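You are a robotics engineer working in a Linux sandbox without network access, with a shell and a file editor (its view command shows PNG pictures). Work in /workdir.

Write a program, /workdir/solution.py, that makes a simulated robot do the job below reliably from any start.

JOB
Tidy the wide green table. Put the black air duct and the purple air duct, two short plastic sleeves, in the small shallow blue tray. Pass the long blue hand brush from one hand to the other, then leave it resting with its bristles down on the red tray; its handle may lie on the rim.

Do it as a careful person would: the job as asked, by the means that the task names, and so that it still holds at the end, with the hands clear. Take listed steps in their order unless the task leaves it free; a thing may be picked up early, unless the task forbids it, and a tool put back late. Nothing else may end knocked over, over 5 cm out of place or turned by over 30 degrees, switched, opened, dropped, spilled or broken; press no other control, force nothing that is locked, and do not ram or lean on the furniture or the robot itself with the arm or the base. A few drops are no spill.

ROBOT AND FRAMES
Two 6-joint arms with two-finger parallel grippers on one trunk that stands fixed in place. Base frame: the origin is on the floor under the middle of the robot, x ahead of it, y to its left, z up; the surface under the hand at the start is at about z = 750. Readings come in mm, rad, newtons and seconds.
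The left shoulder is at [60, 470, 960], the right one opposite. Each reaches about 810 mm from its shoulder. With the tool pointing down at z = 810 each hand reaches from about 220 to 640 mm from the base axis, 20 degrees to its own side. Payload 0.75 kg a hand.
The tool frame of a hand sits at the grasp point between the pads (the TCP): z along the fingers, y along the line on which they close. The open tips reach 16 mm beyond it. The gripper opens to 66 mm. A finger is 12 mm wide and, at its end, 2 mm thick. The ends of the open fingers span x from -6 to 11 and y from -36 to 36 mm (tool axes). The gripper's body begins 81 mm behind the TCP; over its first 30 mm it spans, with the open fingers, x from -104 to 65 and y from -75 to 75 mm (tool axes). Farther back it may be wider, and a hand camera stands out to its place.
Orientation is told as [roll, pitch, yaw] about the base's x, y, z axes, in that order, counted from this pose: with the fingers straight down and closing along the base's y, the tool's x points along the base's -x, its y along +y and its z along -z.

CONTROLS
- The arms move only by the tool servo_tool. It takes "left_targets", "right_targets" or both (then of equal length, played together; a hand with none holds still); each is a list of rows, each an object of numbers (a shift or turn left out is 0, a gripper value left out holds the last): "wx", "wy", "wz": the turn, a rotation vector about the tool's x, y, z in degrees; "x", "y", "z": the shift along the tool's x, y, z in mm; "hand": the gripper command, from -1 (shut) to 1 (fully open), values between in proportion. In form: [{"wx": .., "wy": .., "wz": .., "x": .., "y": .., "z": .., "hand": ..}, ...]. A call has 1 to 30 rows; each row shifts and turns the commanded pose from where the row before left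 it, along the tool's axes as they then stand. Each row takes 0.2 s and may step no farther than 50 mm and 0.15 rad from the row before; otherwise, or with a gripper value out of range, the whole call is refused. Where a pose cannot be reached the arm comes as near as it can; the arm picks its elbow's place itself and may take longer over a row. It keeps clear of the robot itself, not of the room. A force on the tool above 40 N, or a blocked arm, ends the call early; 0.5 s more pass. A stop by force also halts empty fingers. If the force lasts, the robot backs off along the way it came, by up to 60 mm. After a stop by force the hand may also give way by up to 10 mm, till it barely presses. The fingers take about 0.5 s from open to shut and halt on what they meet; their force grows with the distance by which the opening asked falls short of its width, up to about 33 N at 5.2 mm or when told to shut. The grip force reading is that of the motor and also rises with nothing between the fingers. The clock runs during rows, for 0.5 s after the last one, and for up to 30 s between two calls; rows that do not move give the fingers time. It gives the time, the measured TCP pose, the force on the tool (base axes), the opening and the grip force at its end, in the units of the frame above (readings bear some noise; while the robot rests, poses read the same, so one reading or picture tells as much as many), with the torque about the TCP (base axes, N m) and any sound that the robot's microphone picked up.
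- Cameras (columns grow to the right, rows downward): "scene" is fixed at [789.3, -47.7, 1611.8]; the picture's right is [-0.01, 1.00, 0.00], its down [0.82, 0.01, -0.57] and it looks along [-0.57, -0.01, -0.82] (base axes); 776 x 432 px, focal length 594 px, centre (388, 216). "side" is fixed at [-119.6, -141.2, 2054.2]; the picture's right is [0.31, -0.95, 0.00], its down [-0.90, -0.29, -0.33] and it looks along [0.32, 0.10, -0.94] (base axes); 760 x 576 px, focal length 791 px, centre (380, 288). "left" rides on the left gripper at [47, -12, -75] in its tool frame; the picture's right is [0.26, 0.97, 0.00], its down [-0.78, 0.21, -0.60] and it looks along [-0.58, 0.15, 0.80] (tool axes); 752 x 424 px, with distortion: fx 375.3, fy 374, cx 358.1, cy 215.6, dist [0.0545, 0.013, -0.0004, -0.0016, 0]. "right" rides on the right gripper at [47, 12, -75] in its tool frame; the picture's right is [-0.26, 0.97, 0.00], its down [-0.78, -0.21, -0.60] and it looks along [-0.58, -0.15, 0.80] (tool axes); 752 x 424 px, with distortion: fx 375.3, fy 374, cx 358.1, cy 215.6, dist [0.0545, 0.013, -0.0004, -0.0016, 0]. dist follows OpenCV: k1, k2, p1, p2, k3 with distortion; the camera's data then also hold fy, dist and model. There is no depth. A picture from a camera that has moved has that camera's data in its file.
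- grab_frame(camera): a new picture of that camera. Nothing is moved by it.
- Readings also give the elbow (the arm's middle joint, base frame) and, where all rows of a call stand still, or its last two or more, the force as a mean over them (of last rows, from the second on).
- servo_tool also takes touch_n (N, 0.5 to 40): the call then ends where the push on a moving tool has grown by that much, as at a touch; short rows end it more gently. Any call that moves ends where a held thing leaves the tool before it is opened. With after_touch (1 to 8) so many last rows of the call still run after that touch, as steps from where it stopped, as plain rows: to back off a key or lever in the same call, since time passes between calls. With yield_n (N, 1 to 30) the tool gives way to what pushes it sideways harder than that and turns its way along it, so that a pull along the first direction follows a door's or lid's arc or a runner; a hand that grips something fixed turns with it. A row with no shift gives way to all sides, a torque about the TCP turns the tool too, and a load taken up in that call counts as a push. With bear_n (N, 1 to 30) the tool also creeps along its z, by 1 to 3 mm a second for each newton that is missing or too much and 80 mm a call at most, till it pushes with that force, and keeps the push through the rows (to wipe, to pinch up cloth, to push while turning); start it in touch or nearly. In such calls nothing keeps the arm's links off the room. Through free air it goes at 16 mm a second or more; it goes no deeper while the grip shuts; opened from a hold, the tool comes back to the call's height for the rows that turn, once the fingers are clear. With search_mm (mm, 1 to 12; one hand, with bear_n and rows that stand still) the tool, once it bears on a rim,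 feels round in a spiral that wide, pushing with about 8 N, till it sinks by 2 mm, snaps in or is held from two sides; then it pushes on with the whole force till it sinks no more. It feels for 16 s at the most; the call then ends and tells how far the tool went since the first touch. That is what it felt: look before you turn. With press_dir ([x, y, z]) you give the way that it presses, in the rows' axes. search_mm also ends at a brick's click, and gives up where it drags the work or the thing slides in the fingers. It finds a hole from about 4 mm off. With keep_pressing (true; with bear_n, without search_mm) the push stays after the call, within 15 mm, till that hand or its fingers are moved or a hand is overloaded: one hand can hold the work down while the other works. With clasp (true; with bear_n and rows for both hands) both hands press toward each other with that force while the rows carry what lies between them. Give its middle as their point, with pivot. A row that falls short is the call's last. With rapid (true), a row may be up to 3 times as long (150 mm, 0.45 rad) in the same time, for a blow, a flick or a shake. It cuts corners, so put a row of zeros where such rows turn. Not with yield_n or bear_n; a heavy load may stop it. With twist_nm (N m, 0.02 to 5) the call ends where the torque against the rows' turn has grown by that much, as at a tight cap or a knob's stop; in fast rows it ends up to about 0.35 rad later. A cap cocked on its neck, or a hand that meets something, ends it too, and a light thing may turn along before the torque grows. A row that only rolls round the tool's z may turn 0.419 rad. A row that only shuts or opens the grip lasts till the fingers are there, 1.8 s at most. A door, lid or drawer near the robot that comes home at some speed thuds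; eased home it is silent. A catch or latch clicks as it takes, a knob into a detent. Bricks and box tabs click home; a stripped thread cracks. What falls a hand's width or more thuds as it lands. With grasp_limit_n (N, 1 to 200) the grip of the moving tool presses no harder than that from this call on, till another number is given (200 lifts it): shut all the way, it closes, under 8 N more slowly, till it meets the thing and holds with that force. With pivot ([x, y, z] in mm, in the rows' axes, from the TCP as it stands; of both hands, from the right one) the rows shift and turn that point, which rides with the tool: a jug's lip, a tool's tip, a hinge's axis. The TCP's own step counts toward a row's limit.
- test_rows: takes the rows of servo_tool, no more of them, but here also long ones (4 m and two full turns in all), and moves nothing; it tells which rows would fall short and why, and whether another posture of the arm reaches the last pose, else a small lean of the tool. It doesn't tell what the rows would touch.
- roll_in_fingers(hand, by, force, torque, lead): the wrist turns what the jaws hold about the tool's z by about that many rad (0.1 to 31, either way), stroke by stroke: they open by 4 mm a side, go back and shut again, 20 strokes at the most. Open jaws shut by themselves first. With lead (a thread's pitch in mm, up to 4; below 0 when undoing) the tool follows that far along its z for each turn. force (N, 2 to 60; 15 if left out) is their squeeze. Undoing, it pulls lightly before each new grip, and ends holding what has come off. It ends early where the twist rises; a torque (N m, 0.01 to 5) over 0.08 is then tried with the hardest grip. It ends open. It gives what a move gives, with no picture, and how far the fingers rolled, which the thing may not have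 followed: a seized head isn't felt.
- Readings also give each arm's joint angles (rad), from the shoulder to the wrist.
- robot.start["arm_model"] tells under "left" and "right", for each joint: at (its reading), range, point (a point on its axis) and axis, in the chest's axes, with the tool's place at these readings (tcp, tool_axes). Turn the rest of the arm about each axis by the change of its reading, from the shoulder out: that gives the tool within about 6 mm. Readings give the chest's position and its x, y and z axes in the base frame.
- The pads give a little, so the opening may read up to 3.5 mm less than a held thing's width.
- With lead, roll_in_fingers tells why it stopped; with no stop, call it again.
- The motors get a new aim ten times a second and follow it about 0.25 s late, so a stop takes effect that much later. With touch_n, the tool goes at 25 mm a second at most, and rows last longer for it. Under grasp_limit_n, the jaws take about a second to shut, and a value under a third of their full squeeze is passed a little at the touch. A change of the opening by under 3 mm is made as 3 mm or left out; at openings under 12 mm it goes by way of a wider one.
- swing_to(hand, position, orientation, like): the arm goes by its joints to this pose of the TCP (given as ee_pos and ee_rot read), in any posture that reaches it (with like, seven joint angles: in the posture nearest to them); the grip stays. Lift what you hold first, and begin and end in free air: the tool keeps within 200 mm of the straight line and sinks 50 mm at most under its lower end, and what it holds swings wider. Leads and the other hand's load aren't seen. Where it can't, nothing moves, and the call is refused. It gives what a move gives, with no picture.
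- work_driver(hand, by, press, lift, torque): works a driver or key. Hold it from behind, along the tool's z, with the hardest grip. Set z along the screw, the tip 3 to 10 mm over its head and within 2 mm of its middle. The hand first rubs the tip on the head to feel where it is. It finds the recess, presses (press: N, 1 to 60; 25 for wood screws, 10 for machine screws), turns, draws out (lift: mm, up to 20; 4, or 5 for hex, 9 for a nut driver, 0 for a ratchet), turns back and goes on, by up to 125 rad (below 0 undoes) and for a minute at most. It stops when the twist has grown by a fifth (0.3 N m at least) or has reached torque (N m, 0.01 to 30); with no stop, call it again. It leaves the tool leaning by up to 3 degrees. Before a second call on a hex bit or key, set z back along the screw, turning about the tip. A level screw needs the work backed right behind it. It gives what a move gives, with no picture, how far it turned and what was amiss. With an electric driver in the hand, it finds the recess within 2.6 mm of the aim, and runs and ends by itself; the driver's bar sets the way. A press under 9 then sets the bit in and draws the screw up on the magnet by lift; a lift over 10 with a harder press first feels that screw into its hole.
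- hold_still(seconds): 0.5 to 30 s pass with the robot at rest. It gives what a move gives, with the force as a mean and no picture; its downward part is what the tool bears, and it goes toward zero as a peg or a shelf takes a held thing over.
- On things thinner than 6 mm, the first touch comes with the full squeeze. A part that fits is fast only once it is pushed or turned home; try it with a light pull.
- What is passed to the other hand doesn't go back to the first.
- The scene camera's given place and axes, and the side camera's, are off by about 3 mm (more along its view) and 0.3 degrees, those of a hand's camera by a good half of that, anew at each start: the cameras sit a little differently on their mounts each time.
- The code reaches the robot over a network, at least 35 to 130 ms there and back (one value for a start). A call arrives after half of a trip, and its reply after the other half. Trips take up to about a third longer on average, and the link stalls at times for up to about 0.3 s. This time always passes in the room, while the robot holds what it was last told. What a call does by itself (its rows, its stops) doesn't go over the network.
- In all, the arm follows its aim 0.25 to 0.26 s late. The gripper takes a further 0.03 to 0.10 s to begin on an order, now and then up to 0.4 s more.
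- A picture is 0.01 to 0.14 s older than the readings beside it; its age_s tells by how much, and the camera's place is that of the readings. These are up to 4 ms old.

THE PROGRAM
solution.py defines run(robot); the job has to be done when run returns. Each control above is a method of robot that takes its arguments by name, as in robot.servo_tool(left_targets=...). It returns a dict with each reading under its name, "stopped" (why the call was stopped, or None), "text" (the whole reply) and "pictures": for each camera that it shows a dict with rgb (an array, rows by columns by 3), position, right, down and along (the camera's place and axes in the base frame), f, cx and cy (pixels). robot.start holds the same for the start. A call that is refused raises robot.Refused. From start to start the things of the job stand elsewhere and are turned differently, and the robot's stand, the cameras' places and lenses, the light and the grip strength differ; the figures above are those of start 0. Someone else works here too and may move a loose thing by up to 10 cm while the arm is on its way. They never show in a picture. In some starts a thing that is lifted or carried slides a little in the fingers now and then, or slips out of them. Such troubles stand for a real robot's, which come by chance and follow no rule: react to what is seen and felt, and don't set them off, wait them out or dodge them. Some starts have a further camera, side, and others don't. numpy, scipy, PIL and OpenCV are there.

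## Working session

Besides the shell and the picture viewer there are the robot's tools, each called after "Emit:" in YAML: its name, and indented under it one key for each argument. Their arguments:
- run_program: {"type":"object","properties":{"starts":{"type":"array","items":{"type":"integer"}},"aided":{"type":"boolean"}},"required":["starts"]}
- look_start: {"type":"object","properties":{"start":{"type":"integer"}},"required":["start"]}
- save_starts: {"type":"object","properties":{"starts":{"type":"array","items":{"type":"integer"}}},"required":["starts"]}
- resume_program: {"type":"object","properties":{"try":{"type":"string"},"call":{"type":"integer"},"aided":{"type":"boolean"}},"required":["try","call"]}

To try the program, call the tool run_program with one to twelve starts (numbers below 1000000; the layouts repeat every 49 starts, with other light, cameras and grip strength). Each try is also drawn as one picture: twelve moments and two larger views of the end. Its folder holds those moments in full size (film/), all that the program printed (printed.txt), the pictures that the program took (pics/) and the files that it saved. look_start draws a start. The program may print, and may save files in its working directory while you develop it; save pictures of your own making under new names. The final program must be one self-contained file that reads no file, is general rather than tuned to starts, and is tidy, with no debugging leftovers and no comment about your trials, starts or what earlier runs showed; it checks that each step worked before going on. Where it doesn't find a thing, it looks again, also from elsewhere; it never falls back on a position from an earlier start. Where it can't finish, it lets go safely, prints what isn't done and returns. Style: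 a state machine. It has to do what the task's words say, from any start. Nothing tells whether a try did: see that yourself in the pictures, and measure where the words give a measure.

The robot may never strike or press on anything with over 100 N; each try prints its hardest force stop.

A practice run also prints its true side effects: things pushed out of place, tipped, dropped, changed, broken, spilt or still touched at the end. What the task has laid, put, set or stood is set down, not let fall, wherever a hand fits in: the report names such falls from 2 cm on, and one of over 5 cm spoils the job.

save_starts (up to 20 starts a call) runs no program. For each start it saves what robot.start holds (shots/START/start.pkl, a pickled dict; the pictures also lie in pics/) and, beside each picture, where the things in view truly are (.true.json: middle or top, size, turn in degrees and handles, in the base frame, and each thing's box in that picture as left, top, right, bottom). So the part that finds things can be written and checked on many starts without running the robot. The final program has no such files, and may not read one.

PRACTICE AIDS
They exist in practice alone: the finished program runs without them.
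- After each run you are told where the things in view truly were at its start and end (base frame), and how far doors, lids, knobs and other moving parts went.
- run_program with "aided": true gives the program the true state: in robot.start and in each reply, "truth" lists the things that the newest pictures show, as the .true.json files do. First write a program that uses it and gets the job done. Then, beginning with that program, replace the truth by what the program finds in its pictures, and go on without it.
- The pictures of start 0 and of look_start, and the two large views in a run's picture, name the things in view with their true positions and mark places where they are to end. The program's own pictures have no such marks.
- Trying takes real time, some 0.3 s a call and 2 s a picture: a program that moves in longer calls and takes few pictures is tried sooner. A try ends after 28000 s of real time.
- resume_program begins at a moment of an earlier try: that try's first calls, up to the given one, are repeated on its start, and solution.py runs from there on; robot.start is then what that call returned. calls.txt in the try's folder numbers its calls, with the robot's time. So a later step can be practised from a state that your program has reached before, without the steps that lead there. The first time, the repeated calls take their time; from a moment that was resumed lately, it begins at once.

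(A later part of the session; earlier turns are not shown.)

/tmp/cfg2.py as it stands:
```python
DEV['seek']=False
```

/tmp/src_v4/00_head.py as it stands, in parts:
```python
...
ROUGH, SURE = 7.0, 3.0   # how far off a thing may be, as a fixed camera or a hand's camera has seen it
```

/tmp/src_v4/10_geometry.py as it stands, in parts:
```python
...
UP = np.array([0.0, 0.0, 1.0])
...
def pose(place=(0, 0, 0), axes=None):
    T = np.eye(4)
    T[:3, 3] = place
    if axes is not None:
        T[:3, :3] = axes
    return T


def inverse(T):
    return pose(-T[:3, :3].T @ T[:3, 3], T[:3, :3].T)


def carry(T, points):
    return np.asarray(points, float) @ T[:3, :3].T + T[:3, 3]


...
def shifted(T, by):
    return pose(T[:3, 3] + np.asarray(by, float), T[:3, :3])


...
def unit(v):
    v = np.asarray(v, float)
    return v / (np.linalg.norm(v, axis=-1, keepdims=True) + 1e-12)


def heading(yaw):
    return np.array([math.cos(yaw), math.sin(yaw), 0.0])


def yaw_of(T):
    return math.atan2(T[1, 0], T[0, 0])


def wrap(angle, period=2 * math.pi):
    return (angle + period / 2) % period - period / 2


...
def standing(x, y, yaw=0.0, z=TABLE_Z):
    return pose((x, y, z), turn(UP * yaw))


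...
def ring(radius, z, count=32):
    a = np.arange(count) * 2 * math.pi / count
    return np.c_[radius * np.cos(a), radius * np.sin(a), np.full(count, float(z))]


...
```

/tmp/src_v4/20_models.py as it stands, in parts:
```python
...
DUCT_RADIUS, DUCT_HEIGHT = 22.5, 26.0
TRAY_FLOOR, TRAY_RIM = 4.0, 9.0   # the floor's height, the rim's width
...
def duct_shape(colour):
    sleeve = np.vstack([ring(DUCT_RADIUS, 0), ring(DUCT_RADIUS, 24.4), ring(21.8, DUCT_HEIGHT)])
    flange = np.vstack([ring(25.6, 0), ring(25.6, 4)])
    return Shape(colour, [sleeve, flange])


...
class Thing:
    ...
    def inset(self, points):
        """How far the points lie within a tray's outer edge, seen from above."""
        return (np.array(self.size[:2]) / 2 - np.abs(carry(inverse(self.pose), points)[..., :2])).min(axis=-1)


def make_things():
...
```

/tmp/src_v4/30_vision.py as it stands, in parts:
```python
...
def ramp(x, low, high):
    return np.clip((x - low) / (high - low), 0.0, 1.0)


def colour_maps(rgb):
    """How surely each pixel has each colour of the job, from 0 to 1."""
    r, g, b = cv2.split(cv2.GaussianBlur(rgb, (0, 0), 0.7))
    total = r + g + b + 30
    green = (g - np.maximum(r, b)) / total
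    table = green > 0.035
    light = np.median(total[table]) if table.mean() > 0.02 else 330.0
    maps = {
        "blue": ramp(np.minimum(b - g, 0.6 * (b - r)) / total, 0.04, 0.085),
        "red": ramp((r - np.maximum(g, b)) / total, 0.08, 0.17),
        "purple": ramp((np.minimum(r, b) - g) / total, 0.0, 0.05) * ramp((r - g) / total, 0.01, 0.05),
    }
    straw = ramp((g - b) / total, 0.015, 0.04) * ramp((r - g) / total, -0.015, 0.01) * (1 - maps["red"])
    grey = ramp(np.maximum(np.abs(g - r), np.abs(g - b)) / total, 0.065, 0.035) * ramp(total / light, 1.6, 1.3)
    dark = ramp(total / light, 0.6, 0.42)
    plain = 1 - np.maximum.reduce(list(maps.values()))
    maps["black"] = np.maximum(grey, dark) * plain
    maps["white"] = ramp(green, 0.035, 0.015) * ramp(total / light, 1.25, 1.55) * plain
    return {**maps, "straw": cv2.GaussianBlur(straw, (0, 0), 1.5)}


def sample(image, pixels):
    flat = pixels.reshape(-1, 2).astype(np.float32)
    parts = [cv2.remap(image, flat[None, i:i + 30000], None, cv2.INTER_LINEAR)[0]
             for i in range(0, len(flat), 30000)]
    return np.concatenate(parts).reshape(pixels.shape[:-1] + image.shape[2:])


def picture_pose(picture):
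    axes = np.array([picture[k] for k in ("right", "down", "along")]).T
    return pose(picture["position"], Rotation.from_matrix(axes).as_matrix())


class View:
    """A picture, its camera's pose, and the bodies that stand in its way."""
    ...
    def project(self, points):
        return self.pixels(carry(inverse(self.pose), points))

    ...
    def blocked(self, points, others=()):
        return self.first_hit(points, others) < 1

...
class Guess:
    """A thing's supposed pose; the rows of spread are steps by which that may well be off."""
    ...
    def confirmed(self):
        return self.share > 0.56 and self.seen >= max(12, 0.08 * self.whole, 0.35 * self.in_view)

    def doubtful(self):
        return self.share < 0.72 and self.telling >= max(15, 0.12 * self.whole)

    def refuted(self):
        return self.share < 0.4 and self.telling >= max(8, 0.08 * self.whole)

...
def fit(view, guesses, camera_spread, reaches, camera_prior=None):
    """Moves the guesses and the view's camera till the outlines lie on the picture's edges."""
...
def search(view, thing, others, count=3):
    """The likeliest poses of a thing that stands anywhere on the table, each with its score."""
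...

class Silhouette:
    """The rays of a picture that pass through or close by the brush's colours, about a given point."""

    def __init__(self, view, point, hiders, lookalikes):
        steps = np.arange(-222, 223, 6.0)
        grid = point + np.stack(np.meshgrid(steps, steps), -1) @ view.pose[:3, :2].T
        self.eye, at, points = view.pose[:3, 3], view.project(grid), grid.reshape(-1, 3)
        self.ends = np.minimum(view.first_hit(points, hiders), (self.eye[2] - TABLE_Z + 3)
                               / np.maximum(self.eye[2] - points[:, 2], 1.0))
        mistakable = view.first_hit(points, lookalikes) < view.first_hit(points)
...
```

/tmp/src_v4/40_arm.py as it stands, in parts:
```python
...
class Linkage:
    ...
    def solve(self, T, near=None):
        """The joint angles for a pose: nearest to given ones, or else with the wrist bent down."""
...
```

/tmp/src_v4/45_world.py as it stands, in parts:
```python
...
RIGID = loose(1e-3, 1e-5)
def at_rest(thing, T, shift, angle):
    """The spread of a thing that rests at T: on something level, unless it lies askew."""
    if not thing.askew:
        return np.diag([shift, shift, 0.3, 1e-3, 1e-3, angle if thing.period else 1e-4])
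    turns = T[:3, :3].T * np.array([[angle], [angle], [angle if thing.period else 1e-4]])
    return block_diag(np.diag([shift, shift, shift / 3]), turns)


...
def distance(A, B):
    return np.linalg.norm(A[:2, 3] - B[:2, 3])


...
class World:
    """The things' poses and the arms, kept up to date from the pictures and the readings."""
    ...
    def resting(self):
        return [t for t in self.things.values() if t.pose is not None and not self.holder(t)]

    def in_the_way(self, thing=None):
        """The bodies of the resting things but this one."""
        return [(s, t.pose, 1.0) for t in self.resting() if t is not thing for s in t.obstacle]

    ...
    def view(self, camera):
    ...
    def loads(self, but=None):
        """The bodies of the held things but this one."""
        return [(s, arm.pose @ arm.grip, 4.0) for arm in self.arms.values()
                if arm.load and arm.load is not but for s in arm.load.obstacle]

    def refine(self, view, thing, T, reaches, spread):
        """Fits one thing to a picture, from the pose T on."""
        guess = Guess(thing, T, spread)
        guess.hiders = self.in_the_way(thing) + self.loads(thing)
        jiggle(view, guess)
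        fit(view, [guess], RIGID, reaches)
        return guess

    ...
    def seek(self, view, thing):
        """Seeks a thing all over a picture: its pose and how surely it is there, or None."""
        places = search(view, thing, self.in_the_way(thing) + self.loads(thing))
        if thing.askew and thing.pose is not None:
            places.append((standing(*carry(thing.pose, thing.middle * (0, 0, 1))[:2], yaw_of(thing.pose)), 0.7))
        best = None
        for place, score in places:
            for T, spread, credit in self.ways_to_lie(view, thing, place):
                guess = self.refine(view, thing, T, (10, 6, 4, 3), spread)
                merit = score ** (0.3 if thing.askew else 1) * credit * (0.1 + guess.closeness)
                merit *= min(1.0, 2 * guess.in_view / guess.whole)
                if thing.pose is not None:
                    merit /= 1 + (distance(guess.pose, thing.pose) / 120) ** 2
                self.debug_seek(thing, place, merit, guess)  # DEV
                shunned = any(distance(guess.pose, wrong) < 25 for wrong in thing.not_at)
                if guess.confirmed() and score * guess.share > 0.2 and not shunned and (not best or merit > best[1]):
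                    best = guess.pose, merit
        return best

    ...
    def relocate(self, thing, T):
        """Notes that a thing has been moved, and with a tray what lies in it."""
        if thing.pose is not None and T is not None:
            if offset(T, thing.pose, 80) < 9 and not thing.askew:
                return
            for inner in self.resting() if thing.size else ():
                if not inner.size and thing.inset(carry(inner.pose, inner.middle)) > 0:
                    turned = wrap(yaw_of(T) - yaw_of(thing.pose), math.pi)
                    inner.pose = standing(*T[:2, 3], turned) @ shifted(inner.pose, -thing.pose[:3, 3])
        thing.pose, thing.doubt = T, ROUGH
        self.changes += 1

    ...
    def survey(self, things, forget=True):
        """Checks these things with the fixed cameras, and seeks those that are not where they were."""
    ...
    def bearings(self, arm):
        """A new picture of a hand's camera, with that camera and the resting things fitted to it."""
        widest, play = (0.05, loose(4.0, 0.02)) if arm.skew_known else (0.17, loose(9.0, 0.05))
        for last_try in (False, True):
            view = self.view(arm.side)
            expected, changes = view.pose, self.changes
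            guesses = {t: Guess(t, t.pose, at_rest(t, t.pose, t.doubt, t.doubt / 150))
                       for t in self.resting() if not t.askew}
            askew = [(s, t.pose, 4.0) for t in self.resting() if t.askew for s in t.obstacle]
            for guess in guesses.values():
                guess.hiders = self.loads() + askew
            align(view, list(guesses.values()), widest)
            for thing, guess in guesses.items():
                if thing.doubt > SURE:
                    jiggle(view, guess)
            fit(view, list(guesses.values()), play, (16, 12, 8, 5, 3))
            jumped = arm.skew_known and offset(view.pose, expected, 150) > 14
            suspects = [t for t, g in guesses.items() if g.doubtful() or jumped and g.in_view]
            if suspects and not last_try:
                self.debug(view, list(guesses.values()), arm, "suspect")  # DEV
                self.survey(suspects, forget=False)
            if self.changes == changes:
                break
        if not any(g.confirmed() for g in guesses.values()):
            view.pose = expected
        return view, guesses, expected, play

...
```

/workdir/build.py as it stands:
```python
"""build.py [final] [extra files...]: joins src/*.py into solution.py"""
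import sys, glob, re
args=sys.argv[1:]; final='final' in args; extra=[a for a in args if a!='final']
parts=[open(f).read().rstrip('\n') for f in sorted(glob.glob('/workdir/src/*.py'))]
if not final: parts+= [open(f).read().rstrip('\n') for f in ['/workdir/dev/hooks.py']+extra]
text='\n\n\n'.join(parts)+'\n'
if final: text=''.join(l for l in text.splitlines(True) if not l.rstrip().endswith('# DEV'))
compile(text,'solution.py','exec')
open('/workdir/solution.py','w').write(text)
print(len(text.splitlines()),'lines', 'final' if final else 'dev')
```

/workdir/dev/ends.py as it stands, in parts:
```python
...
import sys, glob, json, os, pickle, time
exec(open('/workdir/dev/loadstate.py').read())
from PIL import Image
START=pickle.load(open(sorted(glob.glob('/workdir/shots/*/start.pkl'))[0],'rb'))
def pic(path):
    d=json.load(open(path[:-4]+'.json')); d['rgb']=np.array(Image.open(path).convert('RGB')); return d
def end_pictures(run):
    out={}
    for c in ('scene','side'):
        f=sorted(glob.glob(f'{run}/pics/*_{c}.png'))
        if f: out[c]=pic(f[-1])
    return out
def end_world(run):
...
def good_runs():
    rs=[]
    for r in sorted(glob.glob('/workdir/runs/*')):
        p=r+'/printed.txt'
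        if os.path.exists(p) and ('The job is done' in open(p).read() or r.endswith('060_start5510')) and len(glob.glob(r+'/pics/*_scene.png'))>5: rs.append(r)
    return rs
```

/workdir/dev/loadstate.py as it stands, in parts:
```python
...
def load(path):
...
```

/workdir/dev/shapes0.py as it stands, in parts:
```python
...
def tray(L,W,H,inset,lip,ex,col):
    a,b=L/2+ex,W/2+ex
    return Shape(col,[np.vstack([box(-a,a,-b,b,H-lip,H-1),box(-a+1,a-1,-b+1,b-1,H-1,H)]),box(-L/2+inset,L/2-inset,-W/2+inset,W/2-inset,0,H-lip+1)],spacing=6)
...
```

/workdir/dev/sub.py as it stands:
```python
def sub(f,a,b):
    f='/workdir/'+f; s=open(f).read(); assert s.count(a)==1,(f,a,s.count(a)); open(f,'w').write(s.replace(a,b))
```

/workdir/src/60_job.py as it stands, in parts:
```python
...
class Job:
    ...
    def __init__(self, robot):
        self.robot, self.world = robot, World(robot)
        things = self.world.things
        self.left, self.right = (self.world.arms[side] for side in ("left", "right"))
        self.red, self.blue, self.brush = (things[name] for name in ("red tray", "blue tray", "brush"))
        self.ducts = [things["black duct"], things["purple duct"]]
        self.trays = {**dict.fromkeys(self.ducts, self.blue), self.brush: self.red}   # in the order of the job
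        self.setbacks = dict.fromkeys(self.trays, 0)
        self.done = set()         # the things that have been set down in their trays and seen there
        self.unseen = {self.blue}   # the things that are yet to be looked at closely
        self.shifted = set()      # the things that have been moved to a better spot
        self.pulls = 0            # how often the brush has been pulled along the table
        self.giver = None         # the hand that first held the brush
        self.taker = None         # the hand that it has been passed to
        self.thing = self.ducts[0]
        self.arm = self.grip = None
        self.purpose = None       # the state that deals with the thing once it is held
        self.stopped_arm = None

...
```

View /tmp/e2.png

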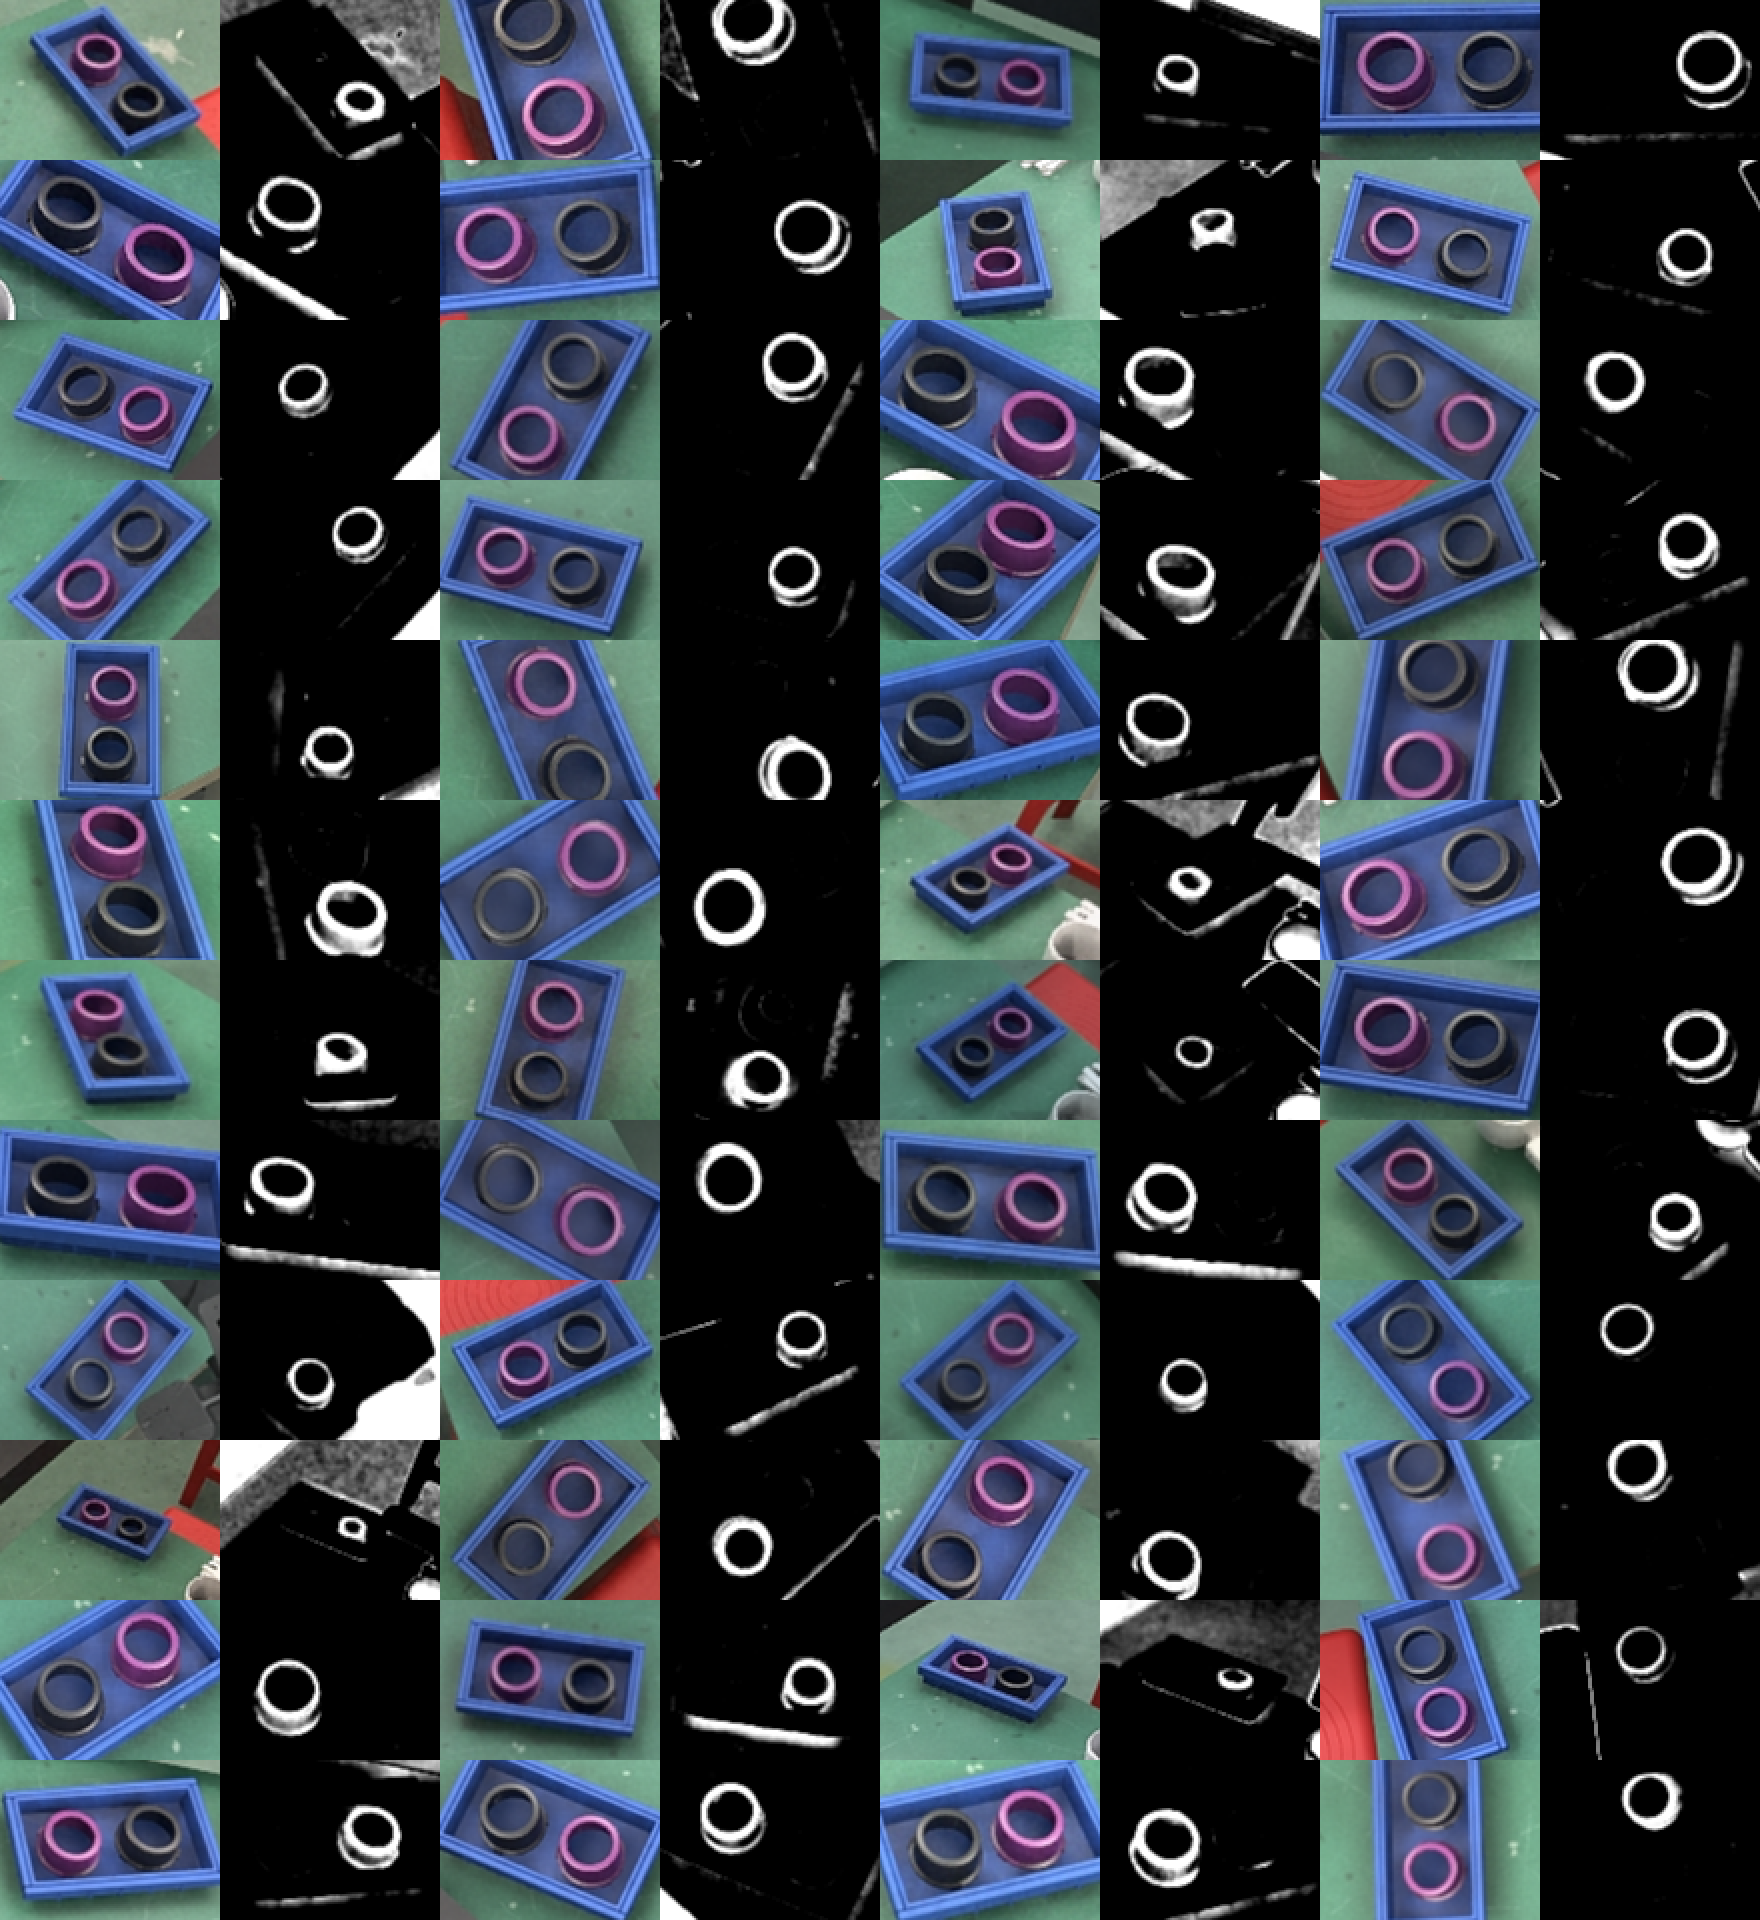

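```bash
cd /workdir && export OMP_NUM_THREADS=1 OPENBLAS_NUM_THREADS=1 && cat src/10_geometry.py | sed -n 1,200p && cat > /tmp/e3.py <<'E'
exec(open('/workdir/dev/ends.py').read())
res=pickle.load(open('/tmp/ends0.pkl','rb'))
def ringscore(v,T,colour):
    g=np.stack(np.meshgrid(np.arange(-56,57,2.),np.arange(-20,21,2.),[0.]),-1).reshape(-1,3)
    c=carry(T,g)
    on=sample(v.maps[colour],v.project(c[:,None]+ring(19.5,30)[None])).mean(1)
    out=sample(v.maps[colour],v.project(c[:,None]+ring(30,30)[None])).mean(1)
    s=on-out*.5; k=s.argmax(); return c[k],on[k],out[k]
out=[]
for r,P,fx in res:
    pics=end_pictures(r)
    for c in fx:
        v=View(pics[c]); T=P['blue tray']
        g=Guess(make_things()['blue tray'],T,np.diag([8,8,.3,1e-3,1e-3,.05])) if not out else g
        g.pose=g.prior=T; fit(v,[g],RIGID,(8,5,3,3)); T=g.pose
        p,on,o=ringscore(v,T,'black'); p2,on2,o2=ringscore(v,T,'purple')
        rr,gg,bb=cv2.split(cv2.GaussianBlur(v.rgb,(0,0),.7)); tot=rr+gg+bb+30
        ratio=np.minimum(bb-gg,.6*(bb-rr))/tot
        med=np.median(ratio[ratio>0.085]); light=np.median(tot[(gg-np.maximum(rr,bb))/tot>.035])
        e=unit((v.pose[:3,3]-p)*(1,1,0)); a=math.atan2(e[1],e[0])
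        wall=np.array([p+22.5*heading(a+d)+UP*z for d in(-.6,-.3,0,.3,.6) for z in (14,17,20)])
        floor=carry(T,np.stack(np.meshgrid(np.arange(-66,67,3.),np.arange(-30,31,3.),[4.]),-1).reshape(-1,3))
        D=duct_shape('black'); hid=[(s,pose(q+4*UP),3.0) for s in D.solids for q in (p,p2)]
        floor=floor[~v.blocked(floor,hid)]
        W,F=sample(ratio,v.project(wall)),sample(ratio,v.project(floor))
        WT,FT=sample(tot,v.project(wall))/light,sample(tot,v.project(floor))/light
        out.append((r,c,p,T,on,o,on2,med,np.median(W),np.percentile(F,5),np.median(WT),np.percentile(FT,5),unit(v.pose[:3,3]-p)[2]))
pickle.dump(out,open('/tmp/ends1.pkl','wb'))
np.set_printoptions(precision=3)
for c in('scene','side'):
    A=np.array([o[4:] for o in out if o[1]==c]); print(c,len(A))
    for n,x in zip('on out on_purple med wall floor5 wallT floorT5 steep'.split(),A.T): print(' ',n,np.percentile(x,[0,2,10,50,90,98,100]))
    print('  wall/med',np.percentile(A[:,4]/A[:,3],[0,2,10,50,90,98,100]),'floor/med',np.percentile(A[:,5]/A[:,3],[0,2,10,50,90,98,100]))
E
time python3 /tmp/e3.py
```

```text
# ------------------------------------------------------------------ geometry
# A pose is a 4 x 4 matrix; lengths are in mm and angles in rad.

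UP = np.array([0.0, 0.0, 1.0])
TOOL_DOWN = np.diag([-1.0, 1.0, -1.0])
HALF_TURN = np.diag([-1.0, -1.0, 1.0])
UPSIDE_DOWN = np.diag([1.0, -1.0, -1.0])


def pose(place=(0, 0, 0), axes=None):
    T = np.eye(4)
    T[:3, 3] = place
    if axes is not None:
        T[:3, :3] = axes
    return T


def inverse(T):
    return pose(-T[:3, :3].T @ T[:3, 3], T[:3, :3].T)


def carry(T, points):
    return np.asarray(points, float) @ T[:3, :3].T + T[:3, 3]


def turn(vector):
    return Rotation.from_rotvec(vector).as_matrix()


def turn_of(axes):
    return Rotation.from_matrix(axes[:3, :3]).as_rotvec()


def shifted(T, by):
    return pose(T[:3, 3] + np.asarray(by, float), T[:3, :3])


def nudged(T, step):
    """T, shifted by step[:3] and turned about its own origin by step[3:] (base axes)."""
    return pose(T[:3, 3] + step[:3], turn(step[3:]) @ T[:3, :3])


def step_between(A, B):
    """The step that nudges A onto B."""
    return np.r_[B[:3, 3] - A[:3, 3], turn_of(B[:3, :3] @ A[:3, :3].T)]


def offset(A, B, lever):
    """How far two poses are apart; a turn counts by what it moves the end of a lever."""
    step = step_between(A, B)
    return max(np.linalg.norm(step[:3]), lever * np.linalg.norm(step[3:]))


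def unit(v):
    v = np.asarray(v, float)
    return v / (np.linalg.norm(v, axis=-1, keepdims=True) + 1e-12)


def heading(yaw):
    return np.array([math.cos(yaw), math.sin(yaw), 0.0])


def yaw_of(T):
    return math.atan2(T[1, 0], T[0, 0])


def wrap(angle, period=2 * math.pi):
    return (angle + period / 2) % period - period / 2


def short_of(value, wanted, scale):
    """A cost that grows as a value falls short of what is wanted."""
    return (np.maximum(wanted - value, 0.0) / scale) ** 2


def standing(x, y, yaw=0.0, z=TABLE_Z):
    return pose((x, y, z), turn(UP * yaw))


def tool_axes(yaw, lean=0.0):
    """Fingers down, closing square to the heading yaw, their tips leaning toward that heading."""
    return turn(UP * yaw) @ turn((0, -lean, 0)) @ TOOL_DOWN


def box(x0, x1, y0, y1, z0, z1):
    return np.array([(x, y, z) for x in (x0, x1) for y in (y0, y1) for z in (z0, z1)], float)


def ring(radius, z, count=32):
    a = np.arange(count) * 2 * math.pi / count
    return np.c_[radius * np.cos(a), radius * np.sin(a), np.full(count, float(z))]


class Solid:
    """A convex body."""

    def __init__(self, corners):
        self.hull = ConvexHull(corners)
        self.corners = self.hull.points[self.hull.vertices]
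        self.planes = np.unique(self.hull.equations.round(5), axis=0)
        self.middle = (self.corners.min(axis=0) + self.corners.max(axis=0)) / 2
        self.radius = np.linalg.norm(self.corners - self.middle, axis=1).max()

    def depth(self, points):
        """How far the points lie outside (at least); below zero they are inside."""
        out = np.linalg.norm(points - self.middle, axis=1) - self.radius
        near = out < 40
        out[near] = np.maximum(out[near], (points[near] @ self.planes[:, :3].T + self.planes[:, 3]).max(axis=1))
        return out

    def entry(self, eye, points, grow=0.0):
        """Where the rays from the eye (0) through the points (1) enter; inf where they miss."""
        rays, toward = points - eye, self.middle - eye
        near = toward @ toward - (rays @ toward) ** 2 / (rays ** 2).sum(1) < (self.radius + 2 * grow) ** 2
        found = np.full(len(points), np.inf)
        if near.any():
            rate = rays[near] @ self.planes[:, :3].T
            rate = np.where(np.abs(rate) < 1e-9, 1e-9, rate)
            at = (grow - self.planes[:, :3] @ eye - self.planes[:, 3]) / rate
            enter = np.where(rate < 0, at, 0.0).max(axis=1)
            leave = np.where(rate > 0, at, np.inf).min(axis=1)
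            found[near] = np.where(enter < leave, enter, np.inf)
        return found

    def surface(self, spacing):
        """Points all over the body's faces."""
        points = []
        for a, b, c in self.hull.points[self.hull.simplices]:
            n = math.ceil(max(np.linalg.norm([b - a, c - a, c - b], axis=1)) / spacing)
            points += [a + (i * (b - a) + j * (c - a)) / n for i in range(n + 1) for j in range(n + 1 - i)]
        points = np.vstack([self.corners, points])
        return points[np.unique(np.round(points / spacing), axis=0, return_index=True)[1]]

    def edge_samples(self, spacing):
        """Rows of: a point on an edge, the edge's direction, the normals of its two faces."""
        rows = []
        hull = self.hull
        for face, others in enumerate(hull.neighbors):
            for k, other in enumerate(others):
                n1, n2 = hull.equations[face, :3], hull.equations[other, :3]
                if other < face or n1 @ n2 > 0.99999:
                    continue
                a, b = hull.points[np.delete(hull.simplices[face], k)]
                count = max(1, round(np.linalg.norm(b - a) / spacing))
                for t in (np.arange(count) + 0.5) / count:
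                    rows.append((a + t * (b - a), unit(b - a), n1, n2))
        return np.array(rows)


class Shape:
    """A thing as a union of convex bodies; the coloured ones give its outline in a picture."""

    def __init__(self, colour, coloured, plain=(), spacing=4.0):
        self.colour = colour
        self.coloured = [Solid(c) for c in coloured]
        self.solids = self.coloured + [Solid(c) for c in plain]
        self.edges = [s.edge_samples(spacing) for s in self.coloured]
        self.corners = np.vstack([s.corners for s in self.solids])

    def outline(self, eye):
        """Points of the outline seen from the eye, with its direction and outward normal there."""
        found = []
        for solid, edges in zip(self.coloured, self.edges):
            ray = edges[:, 0] - eye
            edges = edges[(ray * edges[:, 2]).sum(1) * (ray * edges[:, 3]).sum(1) < 0]
            point, along = edges[:, 0], edges[:, 1]
            normal = unit(np.cross(along, point - eye))
            normal *= np.sign((normal * (edges[:, 2] + edges[:, 3])).sum(1))[:, None]
            keep = np.abs((unit(point - eye) * along).sum(1)) < 0.97
            for other in self.solids:
                if other is not solid:
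                    behind = np.inf if other in self.coloured else 0.97
                    keep &= ~(other.entry(eye, point + normal) < behind)
            found.append(np.stack([point, along, normal], 1)[keep])
        return np.vstack(found)
scene 169
  on [0.209 0.47  0.725 0.966 0.999 1.    1.   ]
  out [0.    0.    0.001 0.036 0.146 0.199 0.721]
  on_purple [0.    0.87  0.998 1.    1.    1.    1.   ]
  med [0.114 0.119 0.128 0.149 0.167 0.175 0.197]
  wall [-0.016  0.019  0.062  0.099  0.152  0.174  0.198]
  floor5 [-0.025 -0.016 -0.004  0.074  0.117  0.149  0.172]
  wallT [0.201 0.214 0.231 0.282 0.507 1.044 1.107]
  floorT5 [0.    0.088 0.44  0.57  0.694 0.784 1.009]
  steep [0.502 0.544 0.621 0.753 0.88  0.933 0.95 ]
  wall/med [-0.124  0.148  0.413  0.67   1.024  1.135  1.208] floor/med [-0.196 -0.113 -0.025  0.537  0.772  0.899  0.997]
side 169
  on [0.281 0.685 0.862 0.985 1.    1.    1.   ]
  out [0.    0.    0.    0.071 0.187 0.228 0.508]
  on_purple [0.117 0.983 0.995 1.    1.    1.    1.   ]
  med [0.122 0.128 0.133 0.145 0.161 0.171 0.184]
  wall [0.005 0.019 0.045 0.086 0.116 0.138 0.164]
  floor5 [-0.049 -0.005  0.03   0.069  0.099  0.11   0.113]
  wallT [0.205 0.233 0.261 0.312 0.444 0.583 0.858]
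  floorT5 [0.41  0.46  0.516 0.606 0.661 0.753 0.777]
  steep [0.839 0.859 0.891 0.939 0.989 0.998 1.   ]
  wall/med [0.038 0.129 0.338 0.589 0.748 0.93  0.96 ] floor/med [-0.296 -0.036  0.211  0.478  0.653  0.725  0.818]
real	0m44.806s
user	0m43.882s
sys	0m0.788s
```

```bash
cd /workdir && export OMP_NUM_THREADS=1 OPENBLAS_NUM_THREADS=1 && cat > /tmp/e4.py <<'E'
exec(open('/workdir/dev/ends.py').read())
from multiprocessing import Pool
res=pickle.load(open('/tmp/ends0.pkl','rb')); R1=pickle.load(open('/tmp/ends1.pkl','rb'))
_cm=colour_maps
MODE=[None]
def colour_maps(rgb):
    m=_cm(rgb)
    if MODE[0]:
        r,g,b=cv2.split(cv2.GaussianBlur(rgb,(0,0),.7)); total=r+g+b+30
        table=(g-np.maximum(r,b))/total>.035
        light=np.median(total[table]) if table.mean()>.02 else 330.
        m['black']=np.maximum(m['black'],ramp(total/light,*MODE[0])*(1-np.maximum(m['red'],m['purple'])))
    return m
def f(a):
    r,P,fx=a; out=[]
    w=end_world(r); k=w.things['black duct']
    for n,T in P.items():
        if n!='black duct': w.things[n].pose=T
    for mode in (None,(.42,.32),(.48,.36),(.54,.42)):
        MODE[0]=mode; row=[]
        for c in ('scene','side'):
            o=next(o for o in R1 if o[0]==r and o[1]==c); w.things['blue tray'].pose=o[3]
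            v=w.view(c); T=pose(o[2]+4*UP)
            k.pose=None
            g=w.refine(v,k,T,(5,3,3),at_rest(k,T,10.,.06))
            s=w.seek(v,k)
            row.append((g.share,g.confirmed(),g.refuted(),s is not None and distance(s[0],T)<15,s is not None and distance(s[0],T)>=15, s[1] if s else 0))
        out.append(row)
    return out
with Pool(2) as p: A=np.array(p.map(f,res),float)
np.set_printoptions(precision=2)
for i in range(A.shape[1]):
    for j,c in enumerate(('scene','side')):
        a=A[:,i,j]; print(i,c,'share',np.percentile(a[:,0],[2,10,50]),'conf %d ref %d found %d false %d'%tuple(a[:,1:5].sum(0)),'merit true',np.percentile(a[a[:,3]>0,5],[10,50]),'false',np.percentile(a[a[:,4]>0,5],[50,90]))
E
time python3 /tmp/e4.py
```

```text
0 scene share [0.06 0.41 0.7 ] conf 139 ref 12 found 42 false 106 merit true [0.17 0.27] false [0.24 0.3 ]
0 side share [0.52 0.66 0.83] conf 160 ref 0 found 70 false 59 merit true [0.12 0.16] false [0.22 0.27]
1 scene share [0.17 0.7  0.83] conf 162 ref 2 found 151 false 11 merit true [0.27 0.36] false [0.25 0.3 ]
1 side share [0.41 0.64 0.84] conf 156 ref 2 found 105 false 39 merit true [0.15 0.23] false [0.23 0.28]
2 scene share [0.24 0.71 0.86] conf 163 ref 2 found 153 false 11 merit true [0.27 0.37] false [0.24 0.31]
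2 side share [0.29 0.57 0.84] conf 153 ref 6 found 99 false 43 merit true [0.17 0.25] false [0.22 0.27]
3 scene share [0.37 0.72 0.86] conf 160 ref 2 found 142 false 21 merit true [0.27 0.37] false [0.25 0.3 ]
3 side share [0.26 0.5  0.83] conf 148 ref 4 found 95 false 45 merit true [0.18 0.25] false [0.22 0.27]
real	5m21.471s
user	10m3.738s
sys	0m5.921s
```

```bash
cd /workdir && export OMP_NUM_THREADS=1 OPENBLAS_NUM_THREADS=1 && cat dev/sub.py && grep -l "== confirm black" runs/*/log.txt | wc -l; grep -l "== confirm purple" runs/*/log.txt | wc -l; ls runs/*/log.txt | wc -l; cat > /tmp/p24.py <<'E'
import sys; sys.path.insert(0,'/workdir/dev')
from sub import sub
sub('src/30_vision.py','''    maps["black"] = np.maximum(grey, dark) * plain
''','''    mirrored = ramp(total / light, 0.43, 0.33) * maps["blue"]   # black that stands on blue takes on its hue
    maps["black"] = np.maximum(grey, dark) * plain + mirrored
''')
sub('src/30_vision.py','''class Silhouette:
''','''def search_tray(view, duct, tray):
    """The likeliest pose of a duct that stands in a tray, with its score; only its top shows clearly there."""
    xs, ys = (np.arange(-half, half, 2.0) for half in np.array(tray.size[:2]) / 2 - DUCT_RADIUS - 5)
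    spots = carry(tray.pose, np.stack(np.meshgrid(xs, ys, [TRAY_FLOOR]), -1).reshape(-1, 3))
    top, around = (sample(view.maps[duct.shape.colour], view.project(spots[:, None] + ring(radius, DUCT_HEIGHT)))
                   for radius in (DUCT_RADIUS - 3, DUCT_RADIUS + 8))
    scores = top.mean(axis=1) - np.median(around, axis=1)
    return pose(spots[scores.argmax()]), scores.max()


class Silhouette:
''')
sub('src/45_world.py','''        places = search(view, thing, self.in_the_way(thing) + self.loads(thing))
''','''        places = search(view, thing, self.in_the_way(thing) + self.loads(thing))
        if not thing.period and self.things["blue tray"].pose is not None:
            place, score = search_tray(view, thing, self.things["blue tray"])
            places += [(place, score)] * bool(score > 0.45)
''')
sub('src/45_world.py','''    def in_the_way(self, thing=None):
''','''    def contents(self, tray):
        """The things that rest in a tray."""
        if not tray.size or tray.pose is None:
            return []
        return [t for t in self.resting() if not t.size and tray.inset(carry(t.pose, t.middle)) > 0]

    def in_the_way(self, thing=None):
''')
sub('src/45_world.py','''            for inner in self.resting() if thing.size else ():
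                if not inner.size and thing.inset(carry(inner.pose, inner.middle)) > 0:
                    turned = wrap(yaw_of(T) - yaw_of(thing.pose), math.pi)
                    inner.pose = standing(*T[:2, 3], turned) @ shifted(inner.pose, -thing.pose[:3, 3])
''','''            for inner in self.contents(thing):
                turned = wrap(yaw_of(T) - yaw_of(thing.pose), math.pi)
                inner.pose = standing(*T[:2, 3], turned) @ shifted(inner.pose, -thing.pose[:3, 3])
                inner.doubt = ROUGH
''')
sub('src/45_world.py','''            suspects = [t for t, g in guesses.items() if g.doubtful() or jumped and g.in_view]
''','''            stowed = self.contents(self.things["blue tray"])   # these show poorly, and go where the tray goes
            suspects = [t for t, g in guesses.items() if (g.doubtful() or jumped and g.in_view) and t not in stowed]
''')
E
python3 /tmp/p24.py && cat > /tmp/e5.py <<'E'
exec(open('/workdir/dev/ends.py').read())
from multiprocessing import Pool
res=pickle.load(open('/tmp/ends0.pkl','rb')); R1=pickle.load(open('/tmp/ends1.pkl','rb'))
def f(a):
    r,P,fx=a; row=[]
    w=end_world(r); k=w.things['black duct']
    for n,T in P.items():
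        if n!='black duct': w.things[n].pose=T
    for c in ('scene','side'):
        o=next(o for o in R1 if o[0]==r and o[1]==c)
        v=w.view(c); T=pose(o[2]+4*UP)
        g=w.refine(v,k,T,(5,3,3),at_rest(k,T,10.,.06))
        s=w.seek(v,k)
        row.append((g.share,g.confirmed(),g.refuted(),s is not None and distance(s[0],T)<15,s is not None and distance(s[0],T)>=15, s[1] if s else 0, search_tray(v,k,w.things['blue tray'])[1]))
    return row
with Pool(2) as p: A=np.array(p.map(f,res),float)
np.set_printoptions(precision=2)
for j,c in enumerate(('scene','side')):
    a=A[:,j]; print(c,'share',np.percentile(a[:,0],[2,10,50]),'conf %d ref %d found %d false %d'%tuple(a[:,1:5].sum(0)),'merit true',np.percentile(a[a[:,3]>0,5],[2,10,50]),'ring',np.percentile(a[:,6],[0,2,10,50]))
    print([(res[i][0][-14:],a[i].round(2).tolist()) for i in range(len(a)) if not a[i,3]])
best=A[np.arange(len(A)),A[:,:,5].argmax(1)]; print('both',best[:,3].sum(),best[:,4].sum())
E
time python3 /tmp/e5.py
```

```text
def sub(f,a,b):
    f='/workdir/'+f; s=open(f).read(); assert s.count(a)==1,(f,a,s.count(a)); open(f,'w').write(s.replace(a,b))
0
1
165
scene share [0.1  0.7  0.83] conf 163 ref 2 found 162 false 4 merit true [0.41 0.49 0.58] ring [0.13 0.73 0.87 0.98]
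[('/024_start2002', [0.0, 0.0, 0.0, 0.0, 1.0, 0.21, 0.13]), ('/045_start3559', [0.0, 0.0, 0.0, 0.0, 0.0, 0.0, 0.95]), ('/046_start3563', [0.04, 0.0, 1.0, 0.0, 1.0, 0.12, 0.24]), ('/047_start4001', [0.58, 1.0, 0.0, 0.0, 1.0, 0.3, 0.63]), ('/047_start5051', [0.82, 1.0, 0.0, 0.0, 1.0, 0.21, 0.92]), ('/055_start5226', [0.22, 0.0, 1.0, 0.0, 0.0, 0.0, 0.94]), ('/060_start5491', [0.0, 0.0, 0.0, 0.0, 0.0, 0.0, 1.0])]
side share [0.37 0.67 0.84] conf 159 ref 4 found 162 false 5 merit true [0.38 0.48 0.61] ring [0.69 0.74 0.87 0.99]
[('uns/016_start5', [0.36, 0.0, 1.0, 0.0, 1.0, 0.19, 0.93]), ('s/022_start803', [0.62, 1.0, 0.0, 0.0, 0.0, 0.0, 0.69]), ('/027_start2783', [0.23, 0.0, 1.0, 0.0, 1.0, 0.27, 0.98]), ('/056_start5428', [0.54, 0.0, 0.0, 0.0, 1.0, 0.29, 0.99]), ('/056_start5431', [0.0, 0.0, 0.0, 0.0, 1.0, 0.17, 0.84]), ('/060_start5499', [0.35, 0.0, 1.0, 0.0, 1.0, 0.22, 1.0]), ('/060_start5510', [0.67, 1.0, 0.0, 0.0, 0.0, 0.0, 0.76])]
both 169.0 0.0
real	2m3.730s
user	3m51.541s
sys	0m4.726s
```

```bash
cd /workdir && export OMP_NUM_THREADS=1 OPENBLAS_NUM_THREADS=1 && python3 - <<'E'
import sys; sys.path.insert(0,'/workdir/dev')
from sub import sub
sub('src/30_vision.py','''    scores = top.mean(axis=1) - np.median(around, axis=1)
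''','''    scores = (top - around).mean(axis=1)
''')
E
python3 /tmp/e5.py | cut -c1-600; cat dev/t_survey.py dev/data.py; ls shots/0
```

```text
scene share [0.1  0.7  0.83] conf 163 ref 2 found 162 false 4 merit true [0.35 0.4  0.48] ring [0.23 0.63 0.71 0.8 ]
[('/024_start2002', [0.0, 0.0, 0.0, 0.0, 1.0, 0.21, 0.25]), ('/045_start3559', [0.0, 0.0, 0.0, 0.0, 0.0, 0.0, 0.76]), ('/046_start3563', [0.04, 0.0, 1.0, 0.0, 1.0, 0.12, 0.23]), ('/047_start4001', [0.58, 1.0, 0.0, 0.0, 1.0, 0.3, 0.63]), ('/047_start5051', [0.82, 1.0, 0.0, 0.0, 1.0, 0.21, 0.86]), ('/055_start5226', [0.22, 0.0, 1.0, 0.0, 0.0, 0.0, 0.85]), ('/060_start5491', [0.0, 0.0, 0.0, 0.0, 0.0, 0.0, 0.87])]
side share [0.37 0.67 0.84] conf 159 ref 4 found 162 false 4 merit true [0.35 0.44 0.57] ring [0.55 0.69 0.84 0.92]
[('uns/016_start5', [0.36, 0.0, 1.0, 0.0, 1.0, 0.19, 0.85]), ('s/022_start803', [0.62, 1.0, 0.0, 0.0, 0.0, 0.0, 0.69]), ('/027_start2783', [0.23, 0.0, 1.0, 0.0, 1.0, 0.27, 0.91]), ('/043_start3581', [0.75, 1.0, 0.0, 0.0, 0.0, 0.0, 0.65]), ('/056_start5428', [0.54, 0.0, 0.0, 0.0, 1.0, 0.29, 0.91]), ('/056_start5431', [0.0, 0.0, 0.0, 0.0, 1.0, 0.17, 0.55]), ('/060_start5510', [0.67, 1.0, 0.0, 0.0, 0.0, 0.0, 0.76])]
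both 169.0 0.0
exec(open('/workdir/dev/head.py').read())
from data import *
World.debug=lambda *a:None
class R:
    def grab_frame(self,camera): return self.start
for s in range(int(sys.argv[1]),int(sys.argv[2])):
    t=truth_of(s); line=f'{s}'; show=False
    for cams in (['scene'],['scene','side']):
        r=R(); r.start=start_of(s); w=World(r); w.fixed=cams; t0=time.time(); w.survey(); line+=' |'
        for n,th in w.things.items():
            tr=t['ducts'] if 'duct' in n else [t[n.split()[0]]]
            if th.pose is None: line+=' NONE'; show=True; continue
            e=min(np.linalg.norm(th.pose[:2,3]-x['centre'][:2]) for x in tr)
            a=np.degrees(wrap(yaw_of(th.pose)-np.radians(tr[0]['yaw'])-np.pi,th.period)) if th.period else 0
            line+=f' {e:.0f}/{a:.0f}'; show|=e>12 or abs(a)>3
        line+=f' {time.time()-t0:.1f}s'
    if show: print(line,flush=True)
import json, glob, pickle, numpy as np
def truth_of(s):
    th={}
    for f in glob.glob(f'/workdir/shots/{s}/pics/*.true.json'):
        for t in json.load(open(f))['things']:
            th.setdefault((t['name'],tuple(t['centre'])),t)
    out={'ducts':[]}
    for (n,c),t in th.items():
        if n=='hand brush': out['brush']=t
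        elif n=='blue tray': out['blue']=t
        elif n=='red reject tray': out['red']=t
        elif n=='air duct' and t['tilt']==0 and c[0]<515: out['ducts'].append(t)
    return out
def start_of(s): return pickle.load(open(f'/workdir/shots/{s}/start.pkl','rb'))
pics
start.pkl
```

```bash
cd /workdir && export OMP_NUM_THREADS=1 OPENBLAS_NUM_THREADS=1 && cat > /tmp/e6.py <<'E'
import sys
src=sys.argv[1]
code=open('/workdir/dev/ends.py').read().replace("exec(open('/workdir/dev/loadstate.py').read())","exec(open('/workdir/dev/loadstate.py').read().replace('/workdir/src',src))")
exec(code)
from multiprocessing import Pool
W0=World(type('R',(),{'start':START})())
def start_world(run):
    pics={c:pic(f'{run}/pics/000_{c}.png') for c in('scene','side','left','right') if os.path.exists(f'{run}/pics/000_{c}.png')}
    class R:
        def grab_frame(self,camera): return {'pictures':{camera:pics[camera]}}
    r=R(); r.start=dict(START); r.start['pictures']={**pics,**{k:v for k,v in START['pictures'].items() if k in('left','right')}}
    w=World(r)
    for s,a in w.arms.items():
        a.reading=picture_pose(pics[s])@inverse(a.camera); a.q=a.link.solve(a.reading)
    return w
def f(r):
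    out={}
    w=start_world(r); w.survey([w.things[n] for n in('red tray','blue tray','brush')])
    for c in w.fixed:
        v=w.view(c)
        for n in('purple duct','black duct'):
            t=w.things[n]; s=w.seek(v,t); out[c,n]=s
        out[c,'ring']=search_tray(v,w.things['black duct'],w.things['blue tray'])[1] if 'search_tray' in globals() and w.things['blue tray'].pose is not None else 0
    return out
rs={r.split('start')[1]:r for r in good_runs()}
rs=[rs[k] for k in sorted(rs)][::1]
with Pool(2) as p: res=p.map(f,rs)
pickle.dump(dict(zip(rs,res)),open(sys.argv[2],'wb'))
E
(time python3 /tmp/e6.py /tmp/src_v4 /tmp/s_old.pkl) 2>&1 | tail -3
```

```text
real	6m59.302s
user	13m16.121s
sys	0m6.307s
```

```bash
cd /workdir && export OMP_NUM_THREADS=1 OPENBLAS_NUM_THREADS=1 && (time python3 /tmp/e6.py /workdir/src /tmp/s_new.pkl) 2>&1 | tail -3; python3 - <<'E'
import pickle,numpy as np
a,b=(pickle.load(open(f,'rb')) for f in('/tmp/s_old.pkl','/tmp/s_new.pkl'))
print(len(a),'ring in empty tray',np.percentile([v for r in b.values() for k,v in r.items() if k[1]=='ring'],[50,90,99,100]).round(2))
D=[]
for r in a:
    for k in a[r]:
        if k[1]=='ring': continue
        x,y=a[r][k],b[r][k]
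        d=0 if x is None and y is None else 999 if x is None or y is None else np.linalg.norm(x[0][:3,3]-y[0][:3,3])
        D.append(d)
        if d>1.5: print(r[-14:],k,*[None if s is None else (s[0][:2,3].round(),round(s[1],2)) for s in (x,y)], 'other', [(kk[0],v[0][:2,3].round(),round(v[1],2)) for kk,v in b[r].items() if kk[1]==k[1] and kk!=k and v])
print(np.percentile(D,[50,90,99]))
E
```

```text
real	8m21.536s
user	15m56.845s
sys	0m4.668s
164 ring in empty tray [0.01 0.22 0.49 0.61]
[0.         0.         0.08434546]
```

```bash
cd /workdir && export OMP_NUM_THREADS=1 OPENBLAS_NUM_THREADS=1 && python3 build.py /tmp/cfg2.py
```

```text
2271 lines dev
```

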